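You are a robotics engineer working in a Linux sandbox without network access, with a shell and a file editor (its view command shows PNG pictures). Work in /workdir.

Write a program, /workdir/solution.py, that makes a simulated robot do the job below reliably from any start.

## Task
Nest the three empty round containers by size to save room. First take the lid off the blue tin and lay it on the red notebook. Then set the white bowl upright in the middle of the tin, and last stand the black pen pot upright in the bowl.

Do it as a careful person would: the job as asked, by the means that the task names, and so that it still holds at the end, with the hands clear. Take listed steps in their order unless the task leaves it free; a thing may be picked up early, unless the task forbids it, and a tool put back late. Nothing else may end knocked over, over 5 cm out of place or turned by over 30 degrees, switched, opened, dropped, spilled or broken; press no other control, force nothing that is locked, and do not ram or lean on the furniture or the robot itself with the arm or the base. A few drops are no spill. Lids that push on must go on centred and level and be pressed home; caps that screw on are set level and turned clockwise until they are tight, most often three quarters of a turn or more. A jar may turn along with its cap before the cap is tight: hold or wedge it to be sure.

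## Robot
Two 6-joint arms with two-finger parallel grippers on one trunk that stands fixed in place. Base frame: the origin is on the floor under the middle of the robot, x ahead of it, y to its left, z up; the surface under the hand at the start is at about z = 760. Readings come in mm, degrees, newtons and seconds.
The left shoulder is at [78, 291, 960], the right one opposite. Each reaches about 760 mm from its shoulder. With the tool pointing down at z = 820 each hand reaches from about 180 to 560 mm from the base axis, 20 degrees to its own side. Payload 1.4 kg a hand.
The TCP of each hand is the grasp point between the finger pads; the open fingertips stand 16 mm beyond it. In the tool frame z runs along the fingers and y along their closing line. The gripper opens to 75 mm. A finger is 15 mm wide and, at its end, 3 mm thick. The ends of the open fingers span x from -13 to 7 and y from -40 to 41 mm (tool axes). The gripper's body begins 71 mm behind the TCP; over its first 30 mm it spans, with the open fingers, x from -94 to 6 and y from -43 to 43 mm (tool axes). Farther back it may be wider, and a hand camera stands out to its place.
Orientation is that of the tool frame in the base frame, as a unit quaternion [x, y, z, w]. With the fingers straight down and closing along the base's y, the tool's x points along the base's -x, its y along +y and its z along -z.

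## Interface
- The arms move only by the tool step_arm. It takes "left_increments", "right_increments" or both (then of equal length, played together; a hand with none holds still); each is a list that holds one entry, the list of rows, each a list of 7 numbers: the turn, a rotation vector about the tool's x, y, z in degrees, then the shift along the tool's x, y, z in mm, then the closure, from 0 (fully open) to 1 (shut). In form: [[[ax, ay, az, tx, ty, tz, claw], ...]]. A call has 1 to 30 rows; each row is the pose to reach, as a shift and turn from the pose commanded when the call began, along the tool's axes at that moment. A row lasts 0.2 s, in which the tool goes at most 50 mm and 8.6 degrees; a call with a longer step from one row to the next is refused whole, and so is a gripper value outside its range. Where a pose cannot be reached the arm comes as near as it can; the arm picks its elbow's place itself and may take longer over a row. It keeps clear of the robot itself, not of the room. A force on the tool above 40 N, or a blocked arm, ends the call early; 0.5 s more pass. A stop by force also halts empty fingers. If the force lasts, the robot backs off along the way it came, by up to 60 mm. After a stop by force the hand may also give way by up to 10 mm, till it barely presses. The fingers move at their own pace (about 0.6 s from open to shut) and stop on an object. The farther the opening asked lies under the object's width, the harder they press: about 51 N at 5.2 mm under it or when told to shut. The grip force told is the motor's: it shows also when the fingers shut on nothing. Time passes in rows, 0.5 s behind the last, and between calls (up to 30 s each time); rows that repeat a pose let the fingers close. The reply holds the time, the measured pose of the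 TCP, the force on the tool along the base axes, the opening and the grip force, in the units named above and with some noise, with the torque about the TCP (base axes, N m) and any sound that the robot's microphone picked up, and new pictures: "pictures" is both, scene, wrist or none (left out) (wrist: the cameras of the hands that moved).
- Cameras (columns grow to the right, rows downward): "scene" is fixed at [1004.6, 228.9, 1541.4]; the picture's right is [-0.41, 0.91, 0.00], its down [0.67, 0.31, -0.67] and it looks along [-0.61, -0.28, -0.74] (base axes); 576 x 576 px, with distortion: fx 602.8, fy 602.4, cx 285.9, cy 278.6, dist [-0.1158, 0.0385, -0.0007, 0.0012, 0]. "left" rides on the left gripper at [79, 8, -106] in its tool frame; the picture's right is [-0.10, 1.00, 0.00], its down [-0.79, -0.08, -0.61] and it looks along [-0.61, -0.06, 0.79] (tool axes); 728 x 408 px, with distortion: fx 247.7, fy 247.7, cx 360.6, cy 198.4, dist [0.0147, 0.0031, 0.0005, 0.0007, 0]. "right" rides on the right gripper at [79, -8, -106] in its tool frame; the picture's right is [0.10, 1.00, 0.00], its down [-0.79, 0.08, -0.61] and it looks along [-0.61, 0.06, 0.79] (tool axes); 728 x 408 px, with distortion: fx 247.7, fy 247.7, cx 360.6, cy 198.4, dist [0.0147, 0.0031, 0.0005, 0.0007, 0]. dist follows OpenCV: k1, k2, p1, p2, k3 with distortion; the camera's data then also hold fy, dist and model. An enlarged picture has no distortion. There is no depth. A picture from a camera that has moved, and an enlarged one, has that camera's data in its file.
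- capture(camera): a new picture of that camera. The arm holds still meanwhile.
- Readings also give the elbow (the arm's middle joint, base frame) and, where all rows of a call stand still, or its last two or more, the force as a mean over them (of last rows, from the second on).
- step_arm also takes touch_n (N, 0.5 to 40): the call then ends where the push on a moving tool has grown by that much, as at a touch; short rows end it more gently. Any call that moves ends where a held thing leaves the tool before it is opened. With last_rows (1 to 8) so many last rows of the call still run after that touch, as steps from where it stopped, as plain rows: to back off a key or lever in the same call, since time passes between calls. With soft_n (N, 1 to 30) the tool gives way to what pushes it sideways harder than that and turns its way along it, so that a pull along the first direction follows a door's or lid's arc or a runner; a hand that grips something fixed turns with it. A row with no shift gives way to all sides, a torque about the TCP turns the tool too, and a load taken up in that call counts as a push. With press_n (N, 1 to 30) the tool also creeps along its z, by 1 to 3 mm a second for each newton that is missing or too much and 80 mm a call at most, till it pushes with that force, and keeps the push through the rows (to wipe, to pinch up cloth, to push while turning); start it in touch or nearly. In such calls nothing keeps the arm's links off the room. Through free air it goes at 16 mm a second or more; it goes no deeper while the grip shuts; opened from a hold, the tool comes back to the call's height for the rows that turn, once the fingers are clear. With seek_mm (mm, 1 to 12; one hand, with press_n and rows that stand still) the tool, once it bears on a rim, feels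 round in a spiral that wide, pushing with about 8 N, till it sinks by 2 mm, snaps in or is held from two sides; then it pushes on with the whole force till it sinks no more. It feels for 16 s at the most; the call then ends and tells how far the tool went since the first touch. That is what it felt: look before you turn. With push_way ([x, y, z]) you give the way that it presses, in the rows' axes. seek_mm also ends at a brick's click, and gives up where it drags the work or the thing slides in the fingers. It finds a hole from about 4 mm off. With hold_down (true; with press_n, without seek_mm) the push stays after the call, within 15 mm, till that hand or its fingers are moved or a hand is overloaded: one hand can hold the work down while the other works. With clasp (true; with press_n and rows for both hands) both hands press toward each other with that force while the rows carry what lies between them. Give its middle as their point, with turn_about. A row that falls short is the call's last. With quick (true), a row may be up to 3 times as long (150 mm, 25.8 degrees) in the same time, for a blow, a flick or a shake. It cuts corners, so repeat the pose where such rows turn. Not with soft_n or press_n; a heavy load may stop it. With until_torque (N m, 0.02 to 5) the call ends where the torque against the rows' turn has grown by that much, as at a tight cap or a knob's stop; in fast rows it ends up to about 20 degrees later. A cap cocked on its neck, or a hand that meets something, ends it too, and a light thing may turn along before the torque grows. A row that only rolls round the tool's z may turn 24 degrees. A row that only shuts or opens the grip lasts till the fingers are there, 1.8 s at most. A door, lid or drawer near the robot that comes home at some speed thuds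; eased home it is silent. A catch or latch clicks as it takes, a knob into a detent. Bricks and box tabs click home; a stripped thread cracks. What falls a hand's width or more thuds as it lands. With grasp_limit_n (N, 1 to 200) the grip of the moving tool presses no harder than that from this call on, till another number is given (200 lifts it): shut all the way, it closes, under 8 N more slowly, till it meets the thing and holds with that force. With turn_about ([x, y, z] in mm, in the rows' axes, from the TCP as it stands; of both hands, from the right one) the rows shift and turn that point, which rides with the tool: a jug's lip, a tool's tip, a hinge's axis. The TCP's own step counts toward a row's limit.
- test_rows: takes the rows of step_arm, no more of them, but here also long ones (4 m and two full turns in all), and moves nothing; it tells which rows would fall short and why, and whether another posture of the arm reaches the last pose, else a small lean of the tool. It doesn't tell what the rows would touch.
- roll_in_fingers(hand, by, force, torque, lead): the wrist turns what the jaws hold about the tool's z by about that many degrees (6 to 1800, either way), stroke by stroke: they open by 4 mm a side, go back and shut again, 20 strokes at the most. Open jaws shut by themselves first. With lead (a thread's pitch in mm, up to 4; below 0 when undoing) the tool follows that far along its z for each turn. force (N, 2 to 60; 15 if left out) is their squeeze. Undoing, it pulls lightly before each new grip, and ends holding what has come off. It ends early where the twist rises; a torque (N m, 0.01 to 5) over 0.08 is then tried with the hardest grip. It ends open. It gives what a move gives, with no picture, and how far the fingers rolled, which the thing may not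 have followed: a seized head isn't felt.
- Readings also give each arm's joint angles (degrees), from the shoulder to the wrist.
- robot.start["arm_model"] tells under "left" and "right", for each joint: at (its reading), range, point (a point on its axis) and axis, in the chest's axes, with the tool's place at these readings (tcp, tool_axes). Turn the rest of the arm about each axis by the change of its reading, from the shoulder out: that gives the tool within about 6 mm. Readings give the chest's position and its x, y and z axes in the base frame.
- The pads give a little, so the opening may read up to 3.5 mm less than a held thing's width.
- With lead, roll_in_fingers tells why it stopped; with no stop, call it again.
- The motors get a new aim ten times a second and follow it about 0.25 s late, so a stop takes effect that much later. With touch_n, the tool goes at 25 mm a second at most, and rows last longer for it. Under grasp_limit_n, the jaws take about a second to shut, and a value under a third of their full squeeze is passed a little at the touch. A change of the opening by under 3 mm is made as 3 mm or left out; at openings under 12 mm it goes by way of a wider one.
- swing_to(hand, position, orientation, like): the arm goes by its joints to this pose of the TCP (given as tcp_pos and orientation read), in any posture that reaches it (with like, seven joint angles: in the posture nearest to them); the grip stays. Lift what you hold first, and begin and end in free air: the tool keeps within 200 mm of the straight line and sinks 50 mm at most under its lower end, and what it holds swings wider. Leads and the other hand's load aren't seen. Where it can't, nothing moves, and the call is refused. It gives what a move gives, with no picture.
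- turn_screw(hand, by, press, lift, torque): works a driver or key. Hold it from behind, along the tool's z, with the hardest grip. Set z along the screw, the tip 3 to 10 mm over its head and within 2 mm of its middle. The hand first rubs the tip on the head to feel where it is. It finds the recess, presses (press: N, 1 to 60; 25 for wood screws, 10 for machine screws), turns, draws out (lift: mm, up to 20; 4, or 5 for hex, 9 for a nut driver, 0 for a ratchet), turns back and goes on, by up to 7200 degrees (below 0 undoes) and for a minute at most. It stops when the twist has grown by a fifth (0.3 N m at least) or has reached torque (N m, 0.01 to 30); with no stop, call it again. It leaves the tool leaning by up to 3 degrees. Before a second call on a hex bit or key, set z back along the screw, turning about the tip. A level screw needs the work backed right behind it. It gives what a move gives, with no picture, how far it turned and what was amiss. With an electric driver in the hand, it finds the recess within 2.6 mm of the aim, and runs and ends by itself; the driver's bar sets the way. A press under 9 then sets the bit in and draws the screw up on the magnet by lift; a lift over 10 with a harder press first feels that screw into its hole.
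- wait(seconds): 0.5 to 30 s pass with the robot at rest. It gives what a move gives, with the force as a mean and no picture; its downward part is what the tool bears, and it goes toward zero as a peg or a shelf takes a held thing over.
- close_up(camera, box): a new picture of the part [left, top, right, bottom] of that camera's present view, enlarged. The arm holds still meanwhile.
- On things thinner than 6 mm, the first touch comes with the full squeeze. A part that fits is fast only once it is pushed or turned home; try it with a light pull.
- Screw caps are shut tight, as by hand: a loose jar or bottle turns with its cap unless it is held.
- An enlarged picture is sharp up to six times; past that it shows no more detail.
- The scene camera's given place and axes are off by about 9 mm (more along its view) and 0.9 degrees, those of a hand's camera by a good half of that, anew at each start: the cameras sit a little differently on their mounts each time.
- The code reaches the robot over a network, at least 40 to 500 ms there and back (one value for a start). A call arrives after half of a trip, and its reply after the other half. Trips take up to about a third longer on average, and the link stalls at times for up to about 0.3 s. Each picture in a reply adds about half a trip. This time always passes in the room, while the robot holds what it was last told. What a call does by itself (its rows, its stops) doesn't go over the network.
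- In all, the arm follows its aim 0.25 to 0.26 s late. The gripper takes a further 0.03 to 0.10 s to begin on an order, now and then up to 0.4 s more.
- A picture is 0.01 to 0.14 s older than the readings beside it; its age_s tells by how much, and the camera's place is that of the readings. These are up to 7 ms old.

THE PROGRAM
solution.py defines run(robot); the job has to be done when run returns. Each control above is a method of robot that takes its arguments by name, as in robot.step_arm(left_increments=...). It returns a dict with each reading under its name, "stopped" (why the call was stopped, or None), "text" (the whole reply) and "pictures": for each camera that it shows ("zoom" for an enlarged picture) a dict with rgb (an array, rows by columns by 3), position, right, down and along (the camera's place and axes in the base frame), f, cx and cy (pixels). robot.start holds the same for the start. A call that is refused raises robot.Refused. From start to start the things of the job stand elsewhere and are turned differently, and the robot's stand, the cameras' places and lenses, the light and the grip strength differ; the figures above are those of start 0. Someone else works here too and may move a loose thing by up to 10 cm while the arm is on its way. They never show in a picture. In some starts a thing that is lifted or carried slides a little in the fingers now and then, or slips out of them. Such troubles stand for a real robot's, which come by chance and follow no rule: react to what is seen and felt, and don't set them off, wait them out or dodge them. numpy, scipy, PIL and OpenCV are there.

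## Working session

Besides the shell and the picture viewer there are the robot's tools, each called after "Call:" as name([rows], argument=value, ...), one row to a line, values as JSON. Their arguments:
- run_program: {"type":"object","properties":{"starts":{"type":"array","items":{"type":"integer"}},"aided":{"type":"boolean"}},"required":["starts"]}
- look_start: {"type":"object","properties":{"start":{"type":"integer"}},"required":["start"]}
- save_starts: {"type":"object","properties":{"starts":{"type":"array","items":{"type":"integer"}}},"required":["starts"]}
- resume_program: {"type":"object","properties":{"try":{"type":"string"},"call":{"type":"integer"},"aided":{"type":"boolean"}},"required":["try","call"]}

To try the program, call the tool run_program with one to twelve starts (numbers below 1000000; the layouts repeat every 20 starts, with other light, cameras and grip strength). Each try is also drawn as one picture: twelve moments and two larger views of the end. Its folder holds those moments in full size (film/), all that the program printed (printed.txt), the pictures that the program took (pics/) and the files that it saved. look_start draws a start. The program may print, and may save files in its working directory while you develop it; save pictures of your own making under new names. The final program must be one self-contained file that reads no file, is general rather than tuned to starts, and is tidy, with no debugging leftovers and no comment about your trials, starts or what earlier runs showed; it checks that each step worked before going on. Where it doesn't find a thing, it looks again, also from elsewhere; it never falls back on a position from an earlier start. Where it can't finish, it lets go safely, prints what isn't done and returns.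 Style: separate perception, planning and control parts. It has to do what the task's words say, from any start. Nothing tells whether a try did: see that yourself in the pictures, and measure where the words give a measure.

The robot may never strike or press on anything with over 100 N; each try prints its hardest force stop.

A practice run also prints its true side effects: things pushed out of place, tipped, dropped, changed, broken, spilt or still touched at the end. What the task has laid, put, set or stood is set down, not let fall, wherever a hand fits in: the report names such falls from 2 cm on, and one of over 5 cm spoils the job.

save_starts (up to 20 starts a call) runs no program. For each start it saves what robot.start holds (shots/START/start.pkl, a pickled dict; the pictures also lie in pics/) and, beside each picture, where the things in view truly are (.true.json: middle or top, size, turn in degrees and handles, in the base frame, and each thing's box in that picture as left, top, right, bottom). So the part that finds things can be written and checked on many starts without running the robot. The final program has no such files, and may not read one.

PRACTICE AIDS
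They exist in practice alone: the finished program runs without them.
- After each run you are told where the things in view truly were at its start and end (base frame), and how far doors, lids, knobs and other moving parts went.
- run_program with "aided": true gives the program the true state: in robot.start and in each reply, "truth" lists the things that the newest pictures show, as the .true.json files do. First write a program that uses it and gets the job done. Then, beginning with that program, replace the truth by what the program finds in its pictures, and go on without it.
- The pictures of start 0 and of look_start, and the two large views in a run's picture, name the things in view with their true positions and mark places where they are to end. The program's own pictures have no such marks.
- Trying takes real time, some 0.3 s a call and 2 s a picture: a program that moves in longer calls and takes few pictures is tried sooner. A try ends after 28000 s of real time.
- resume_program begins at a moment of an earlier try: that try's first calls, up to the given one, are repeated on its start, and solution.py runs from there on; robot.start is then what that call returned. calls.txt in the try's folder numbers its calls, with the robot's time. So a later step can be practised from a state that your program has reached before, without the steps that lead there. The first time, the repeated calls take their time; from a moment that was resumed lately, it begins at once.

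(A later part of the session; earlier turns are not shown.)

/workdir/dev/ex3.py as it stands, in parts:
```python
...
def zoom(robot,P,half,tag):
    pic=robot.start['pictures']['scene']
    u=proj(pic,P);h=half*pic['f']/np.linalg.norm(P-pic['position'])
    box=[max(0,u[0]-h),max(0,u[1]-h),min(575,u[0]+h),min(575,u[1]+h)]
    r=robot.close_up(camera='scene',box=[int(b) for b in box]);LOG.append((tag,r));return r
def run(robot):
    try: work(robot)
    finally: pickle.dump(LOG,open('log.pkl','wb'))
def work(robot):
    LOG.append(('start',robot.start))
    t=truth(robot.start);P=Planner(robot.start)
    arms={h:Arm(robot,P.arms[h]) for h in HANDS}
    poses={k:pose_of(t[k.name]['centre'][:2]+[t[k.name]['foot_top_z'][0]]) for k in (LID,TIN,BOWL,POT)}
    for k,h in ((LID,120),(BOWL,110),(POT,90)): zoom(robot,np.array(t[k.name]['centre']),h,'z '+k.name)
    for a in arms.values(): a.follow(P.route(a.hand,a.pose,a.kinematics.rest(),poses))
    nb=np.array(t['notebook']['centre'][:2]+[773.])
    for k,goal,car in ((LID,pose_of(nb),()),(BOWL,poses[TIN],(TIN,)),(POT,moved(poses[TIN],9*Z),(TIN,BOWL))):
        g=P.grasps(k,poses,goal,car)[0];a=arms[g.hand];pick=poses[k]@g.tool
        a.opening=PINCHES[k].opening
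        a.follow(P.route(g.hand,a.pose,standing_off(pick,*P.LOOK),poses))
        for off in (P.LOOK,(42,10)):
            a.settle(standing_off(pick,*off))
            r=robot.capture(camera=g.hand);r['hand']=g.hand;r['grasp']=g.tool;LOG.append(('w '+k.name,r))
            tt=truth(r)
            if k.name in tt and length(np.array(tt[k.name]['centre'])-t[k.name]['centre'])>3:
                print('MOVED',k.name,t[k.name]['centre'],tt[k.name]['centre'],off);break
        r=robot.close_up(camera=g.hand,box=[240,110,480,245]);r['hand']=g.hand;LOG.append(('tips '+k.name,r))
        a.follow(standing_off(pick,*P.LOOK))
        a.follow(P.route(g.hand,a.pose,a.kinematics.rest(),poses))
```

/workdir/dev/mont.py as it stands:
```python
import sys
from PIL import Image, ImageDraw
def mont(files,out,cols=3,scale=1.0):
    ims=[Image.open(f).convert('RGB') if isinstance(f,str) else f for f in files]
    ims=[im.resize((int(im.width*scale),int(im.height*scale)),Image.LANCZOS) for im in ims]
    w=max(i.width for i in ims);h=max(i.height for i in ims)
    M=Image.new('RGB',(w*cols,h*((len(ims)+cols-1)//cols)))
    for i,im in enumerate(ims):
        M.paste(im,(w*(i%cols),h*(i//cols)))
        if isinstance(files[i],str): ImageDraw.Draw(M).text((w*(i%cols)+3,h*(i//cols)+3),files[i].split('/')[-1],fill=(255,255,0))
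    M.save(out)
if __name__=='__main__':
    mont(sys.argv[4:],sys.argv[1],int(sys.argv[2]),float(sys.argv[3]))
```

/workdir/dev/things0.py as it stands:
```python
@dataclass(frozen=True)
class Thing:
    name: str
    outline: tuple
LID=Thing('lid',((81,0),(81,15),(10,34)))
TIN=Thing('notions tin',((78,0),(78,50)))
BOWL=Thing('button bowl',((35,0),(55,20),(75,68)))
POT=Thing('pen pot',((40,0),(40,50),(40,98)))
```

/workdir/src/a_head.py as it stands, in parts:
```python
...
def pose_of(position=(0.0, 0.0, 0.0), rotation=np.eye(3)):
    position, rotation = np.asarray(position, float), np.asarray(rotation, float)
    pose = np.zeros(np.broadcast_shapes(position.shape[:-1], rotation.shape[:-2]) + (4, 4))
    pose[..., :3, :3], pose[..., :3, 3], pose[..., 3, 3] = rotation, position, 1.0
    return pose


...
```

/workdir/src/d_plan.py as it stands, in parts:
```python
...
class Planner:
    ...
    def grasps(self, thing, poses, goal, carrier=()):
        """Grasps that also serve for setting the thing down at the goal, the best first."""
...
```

```bash
cd /workdir; python3 - <<'E'
s=open('dev/ex3.py').read()
s=s.replace("g=P.grasps(k,poses,goal,car)[0]","g=P.grasps(k,{a:b for a,b in poses.items() if a is not LID or k is LID},goal,car)[0]")
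s=s.replace("    for k,h in ((LID,120),(BOWL,110),(POT,90)): zoom(robot,np.array(t[k.name]['centre']),h,'z '+k.name)\n","")
s=s.replace("((LID,pose_of(nb),()),(BOWL","((BOWL")
s=s.replace("    finally:","    except Exception as e: print(repr(e))\n    finally:")
open('dev/ex3.py','w').write(s)
E
cat > dev/mock.py <<'E'
import pickle,json,sys,os,numpy as np,runpy
from scipy.spatial.transform import Rotation as Rot
class Robot:
    class Refused(Exception): pass
    def __init__(s,n):
        s.start=pickle.load(open(f'/workdir/shots/{n}/start.pkl','rb'))
        s.start['truth']=json.load(open(f'/workdir/shots/{n}/pics/000_scene.true.json'))['things'];s.st=dict(s.start);s.n=0
    def step_arm(s,**k):
        s.n+=1
        for h in ('left','right'):
            if h+'_increments' in k:
                rows=np.array(k[h+'_increments'][0]);assert len(rows)<=30
                d=np.diff(np.vstack([np.zeros(7),rows]),axis=0);assert np.linalg.norm(d[:,3:6],axis=1).max()<=50
                R=Rot.from_quat(s.st[h+'_orientation'])
                s.st[h+'_tcp_pos']=list(np.array(s.st[h+'_tcp_pos'])+R.apply(rows[-1,3:6]))
                s.st[h+'_orientation']=list((R*Rot.from_rotvec(rows[-1,:3],degrees=True)).as_quat())
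                s.st[h+'_gripper_width']=75*(1-rows[-1,6])
        return dict(s.st)
    def capture(s,**k): return dict(s.st)
    def close_up(s,**k): return dict(s.st)
os.chdir('/tmp')
for n in sys.argv[1:]:
    r=Robot(n);runpy.run_path('/workdir/solution.py')['run'](r);print(n,'calls',r.n)
E
cat src/a_head.py dev/things0.py src/c_kin.py src/d_plan.py src/e_ctrl.py dev/ex3.py > solution.py; python3 dev/mock.py 0 1 2 3 5 6 7 8 9 11 12 13 15 16 17 18 19
python3 dev/mont.py dev/a.png 6 0.55 runs/004_start{1,2,4,5,7,10,11,14,18,19}/pics/003_zoom.png runs/004_start{5,10}/pics/002_zoom.png
```

```text
0 calls 24
1 calls 26
2 calls 24
3 calls 23
5 calls 24
6 calls 24
7 calls 26
8 calls 26
9 calls 24
11 calls 24
12 calls 24
13 calls 26
15 calls 26
16 calls 26
17 calls 26
18 calls 24
19 calls 28
```

View /workdir/dev/a.png

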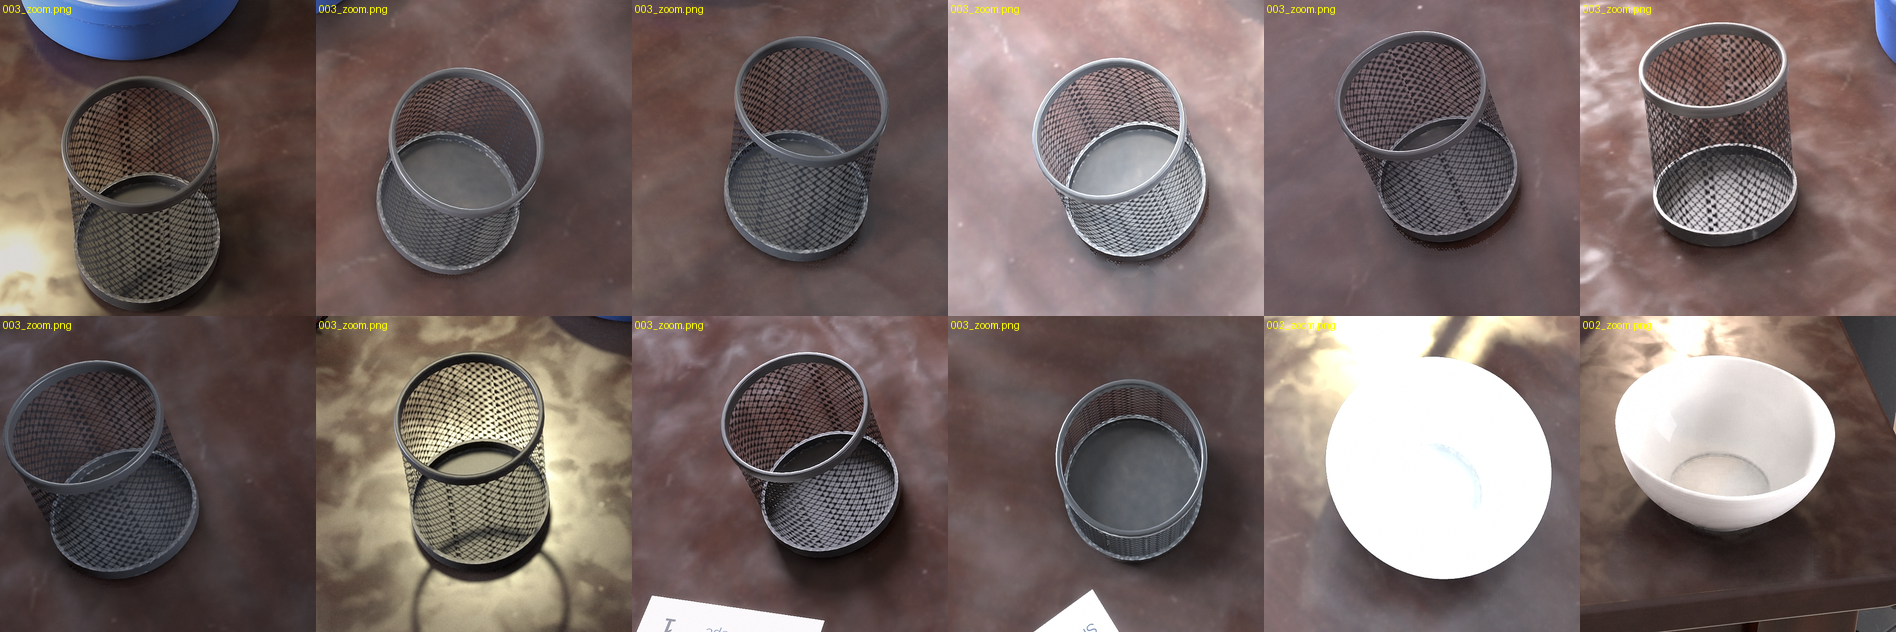

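Call:
run_program(starts=[0,1,2,5,7,11,18,19], aided=true)

```text
start 0: the program ran to its end; ended at 71 s after 30 calls; force stops 0; side effects: none; picture: runs/005_start0/film.png
truly, at the start (base frame, mm): notions tin middle [476.0, -37.0, 785.0], turned -135.0 degrees; notebook middle [269.0, -152.0, 766.0], turned 132.0 degrees; button bowl middle [635.0, 177.0, 794.0], turned 34.0 degrees; pen pot middle [745.0, -80.0, 809.0], turned -43.0 degrees; button bowl top [635.0, 177.0, 768.0], turned 34.0 degrees; clear ruler middle [322.0, -596.0, 762.0], turned 121.0 degrees; pattern paper middle [393.0, -646.0, 760.0], its own corners [[226.0, -368.0, 762.0], [199.0, -902.0, 761.0], [557.0, -923.0, 768.0], [582.0, -389.0, 764.0]], 100% lying open; lid middle [476.0, -37.0, 813.0], turned -135.0 degrees
truly, at the end (base frame, mm): notions tin middle [476.0, -37.0, 785.0], turned -135.0 degrees; notebook middle [269.0, -152.0, 766.0], turned 132.0 degrees; button bowl middle [585.0, 251.0, 794.0], turned 34.0 degrees; pen pot middle [745.0, -80.0, 809.0], turned -43.0 degrees; button bowl top [585.0, 251.0, 768.0], turned 34.0 degrees; clear ruler middle [322.0, -596.0, 762.0], turned 121.0 degrees; pattern paper middle [393.0, -646.0, 760.0], its own corners [[226.0, -368.0, 762.0], [199.0, -902.0, 761.0], [557.0, -923.0, 768.0], [582.0, -389.0, 764.0]], 100% lying open
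MOVED button bowl [635.0, 177.0, 794.0] [585.0, 251.0, 794.0] (42, 10)

start 1: the program ran to its end; ended at 52 s after 23 calls; force stops 0; side effects: none; picture: runs/005_start1/film.png
truly, at the start (base frame, mm): notions tin middle [513.0, -90.0, 785.0], turned -90.0 degrees; notebook middle [364.0, -330.0, 766.0], turned -32.0 degrees; button bowl middle [423.0, 229.0, 794.0], turned 8.0 degrees; pen pot middle [700.0, 4.0, 809.0], turned -5.0 degrees; button bowl top [423.0, 229.0, 768.0], turned 8.0 degrees; lid middle [513.0, -90.0, 813.0], turned -90.0 degrees
truly, at the end (base frame, mm): notions tin middle [513.0, -90.0, 785.0], turned -90.0 degrees; notebook middle [364.0, -330.0, 766.0], turned -32.0 degrees; button bowl middle [423.0, 229.0, 794.0], turned 8.0 degrees; pen pot middle [700.0, 4.0, 809.0], turned -5.0 degrees; button bowl top [423.0, 229.0, 768.0], turned 8.0 degrees

start 2: the program ran to its end; ended at 63 s after 31 calls; force stops 0; side effects: none; picture: runs/005_start2/film.png
truly, at the start (base frame, mm): notions tin middle [511.0, -73.0, 785.0], turned -135.0 degrees; notebook middle [329.0, -288.0, 767.0], turned -165.0 degrees; button bowl middle [733.0, 98.0, 794.0], turned -101.0 degrees; pen pot middle [721.0, -136.0, 809.0], turned -144.0 degrees; button bowl top [733.0, 98.0, 768.0], turned -101.0 degrees; clear ruler middle [357.0, -632.0, 762.0], turned 122.0 degrees; lid middle [511.0, -73.0, 813.0], turned -135.0 degrees; pattern paper middle [429.0, -681.0, 760.0], its own corners [[261.0, -404.0, 761.0], [234.0, -938.0, 761.0], [593.0, -959.0, 768.0], [617.0, -425.0, 764.0]], 100% lying open
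truly, at the end (base frame, mm): notions tin middle [511.0, -73.0, 785.0], turned -135.0 degrees; notebook middle [329.0, -288.0, 767.0], turned -165.0 degrees; button bowl middle [733.0, 98.0, 794.0], turned -101.0 degrees; pen pot middle [721.0, -136.0, 809.0], turned -144.0 degrees; button bowl top [733.0, 98.0, 768.0], turned -101.0 degrees; clear ruler middle [357.0, -632.0, 762.0], turned 122.0 degrees; pattern paper middle [429.0, -681.0, 760.0], its own corners [[261.0, -404.0, 761.0], [234.0, -938.0, 761.0], [593.0, -959.0, 768.0], [617.0, -425.0, 764.0]], 100% lying open

start 5: the program ran to its end; ended at 71 s after 32 calls; force stops 0; side effects: none; picture: runs/005_start5/film.png
truly, at the start (base frame, mm): notions tin middle [405.0, -108.0, 785.0], turned -135.0 degrees; notebook middle [289.0, -308.0, 766.0], turned -111.0 degrees; button bowl middle [542.0, 150.0, 794.0], turned -103.0 degrees; pen pot middle [640.0, -100.0, 809.0], turned 27.0 degrees; button bowl top [542.0, 150.0, 768.0], turned -103.0 degrees; clear ruler middle [251.0, -667.0, 762.0], turned 121.0 degrees; lid middle [405.0, -108.0, 813.0], turned -135.0 degrees; pattern paper middle [323.0, -717.0, 760.0], its own corners [[155.0, -439.0, 762.0], [128.0, -973.0, 761.0], [487.0, -994.0, 768.0], [511.0, -460.0, 764.0]], 100% lying open
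truly, at the end (base frame, mm): notions tin middle [405.0, -108.0, 785.0], turned -135.0 degrees; notebook middle [289.0, -308.0, 766.0], turned -111.0 degrees; button bowl middle [542.0, 150.0, 794.0], turned -103.0 degrees; pen pot middle [640.0, -100.0, 809.0], turned 27.0 degrees; button bowl top [542.0, 150.0, 768.0], turned -103.0 degrees; clear ruler middle [251.0, -667.0, 762.0], turned 121.0 degrees; pattern paper middle [323.0, -717.0, 760.0], its own corners [[155.0, -439.0, 762.0], [128.0, -973.0, 761.0], [487.0, -994.0, 768.0], [511.0, -460.0, 764.0]], 100% lying open; lid middle [405.0, -108.0, 813.0], turned -135.0 degrees

start 7: the program ran to its end; ended at 82 s after 34 calls; force stops 0; side effects: none; picture: runs/005_start7/film.png
truly, at the start (base frame, mm): notions tin middle [476.0, -108.0, 785.0], turned -135.0 degrees; notebook middle [318.0, -326.0, 767.0], turned -35.0 degrees; button bowl middle [687.0, -11.0, 794.0], turned 48.0 degrees; pen pot middle [718.0, -257.0, 809.0], turned -51.0 degrees; button bowl top [687.0, -11.0, 768.0], turned 48.0 degrees; lid middle [476.0, -108.0, 813.0], turned -135.0 degrees
truly, at the end (base frame, mm): notions tin middle [476.0, -108.0, 785.0], turned -135.0 degrees; notebook middle [318.0, -326.0, 767.0], turned -35.0 degrees; button bowl middle [687.0, -11.0, 794.0], turned 48.0 degrees; pen pot middle [718.0, -257.0, 809.0], turned -51.0 degrees; button bowl top [687.0, -11.0, 768.0], turned 48.0 degrees; clear ruler middle [322.0, -667.0, 762.0], turned 121.0 degrees; pattern paper middle [393.0, -717.0, 760.0], its own corners [[226.0, -439.0, 762.0], [199.0, -973.0, 761.0], [557.0, -994.0, 768.0], [582.0, -460.0, 764.0]], 100% lying open; lid middle [476.0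, -108.0, 813.0], turned -135.0 degrees

start 11: the program ran to its end; ended at 66 s after 34 calls; force stops 0; side effects: none; picture: runs/005_start11/film.png
truly, at the start (base frame, mm): notions tin middle [440.0, -73.0, 785.0], turned -135.0 degrees; notebook middle [351.0, -252.0, 766.0], turned -131.0 degrees; button bowl middle [571.0, 210.0, 794.0], turned -127.0 degrees; pen pot middle [697.0, -190.0, 809.0], turned 28.0 degrees; button bowl top [571.0, 210.0, 768.0], turned -127.0 degrees; clear ruler middle [286.0, -632.0, 762.0], turned 121.0 degrees; lid middle [440.0, -73.0, 813.0], turned -135.0 degrees; pattern paper middle [358.0, -681.0, 760.0], its own corners [[191.0, -404.0, 762.0], [164.0, -938.0, 761.0], [522.0, -959.0, 768.0], [546.0, -425.0, 764.0]], 100% lying open
truly, at the end (base frame, mm): notions tin middle [440.0, -73.0, 785.0], turned -135.0 degrees; notebook middle [351.0, -252.0, 766.0], turned -131.0 degrees; button bowl middle [571.0, 210.0, 794.0], turned -127.0 degrees; pen pot middle [697.0, -190.0, 809.0], turned 28.0 degrees; button bowl top [571.0, 210.0, 768.0], turned -127.0 degrees; clear ruler middle [286.0, -632.0, 762.0], turned 121.0 degrees; pattern paper middle [358.0, -681.0, 760.0], its own corners [[191.0, -404.0, 762.0], [164.0, -938.0, 761.0], [522.0, -959.0, 768.0], [546.0, -425.0, 764.0]], 100% lying open

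start 18: the program ran to its end; ended at 75 s after 38 calls; force stops 0; side effects: none; picture: runs/005_start18/film.png
truly, at the start (base frame, mm): notions tin middle [476.0, -108.0, 785.0], turned -135.0 degrees; notebook middle [297.0, -355.0, 766.0], turned 92.0 degrees; button bowl middle [670.0, 43.0, 794.0], turned -144.0 degrees; pen pot middle [769.0, -188.0, 809.0], turned -1.0 degrees; button bowl top [670.0, 43.0, 768.0], turned -144.0 degrees; lid middle [476.0, -108.0, 813.0], turned -135.0 degrees
truly, at the end (base frame, mm): notions tin middle [476.0, -108.0, 785.0], turned -135.0 degrees; notebook middle [297.0, -355.0, 766.0], turned 92.0 degrees; button bowl middle [670.0, 43.0, 794.0], turned -144.0 degrees; pen pot middle [769.0, -188.0, 809.0], turned -1.0 degrees; button bowl top [670.0, 43.0, 768.0], turned -144.0 degrees; clear ruler middle [322.0, -667.0, 762.0], turned 121.0 degrees; pattern paper middle [393.0, -717.0, 760.0], its own corners [[226.0, -439.0, 762.0], [199.0, -973.0, 761.0], [557.0, -994.0, 768.0], [582.0, -460.0, 764.0]], 100% lying open; lid middle [476.0, -108.0, 813.0], turned -135.0 degrees

start 19: the program ran to its end; ended at 51 s after 28 calls; force stops 0; side effects: none; picture: runs/005_start19/film.png
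truly, at the start (base frame, mm): notions tin middle [413.0, 260.0, 785.0], turned -90.0 degrees; notebook middle [378.0, -85.0, 766.0], turned -36.0 degrees; button bowl middle [393.0, 489.0, 794.0], turned 50.0 degrees; pen pot middle [615.0, 468.0, 809.0], turned 67.0 degrees; button bowl top [393.0, 489.0, 768.0], turned 50.0 degrees; lid middle [413.0, 260.0, 813.0], turned -90.0 degrees; clear ruler middle [699.0, -244.0, 762.0], turned 166.0 degrees; marker cap middle [507.0, -611.0, 769.0], turned -55.0 degrees; pattern paper middle [785.0, -229.0, 760.0], its own corners [[470.0, -151.0, 762.0], [829.0, -547.0, 761.0], [1097.0, -309.0, 768.0], [736.0, 86.0, 764.0]], 100% lying open
truly, at the end (base frame, mm): notions tin middle [413.0, 260.0, 785.0], turned -90.0 degrees; notebook middle [378.0, -85.0, 766.0], turned -36.0 degrees; button bowl middle [459.0, 503.0, 794.0], turned 50.0 degrees; pen pot middle [615.0, 468.0, 809.0], turned 67.0 degrees; button bowl top [459.0, 503.0, 768.0], turned 50.0 degrees; lid middle [413.0, 260.0, 813.0], turned -90.0 degrees; marker cap middle [507.0, -611.0, 769.0], turned -55.0 degrees; pattern weight middle [485.0, -755.0, 777.0], turned -90.0 degrees
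MOVED button bowl [393.0, 489.0, 794.0] [459.0, 503.0, 794.0] (42, 10)
```

```bash
cd /workdir; cat > dev/t4.py <<'E'
import pickle,sys
sys.path.insert(0,'dev')
from mont import *
ims=[]
for s in (1,2,5,18):
    L=pickle.load(open(f'runs/005_start{s}/log.pkl','rb'))
    for tag,r in L:
        if tag.startswith('w '): ims.append(Image.fromarray(r['pictures'][r['hand']]['rgb']))
mont(ims,'dev/a.png',4,0.68)
ims=[]
for s in (0,1,2,5,7,11,18,19):
    L=pickle.load(open(f'runs/005_start{s}/log.pkl','rb'))
    for tag,r in L:
        if tag.startswith('tips'): ims.append(Image.fromarray(r['pictures']['zoom']['rgb']))
mont(ims,'dev/b.png',4,0.55)
E
python3 dev/t4.py
```

```text
(no output)
```

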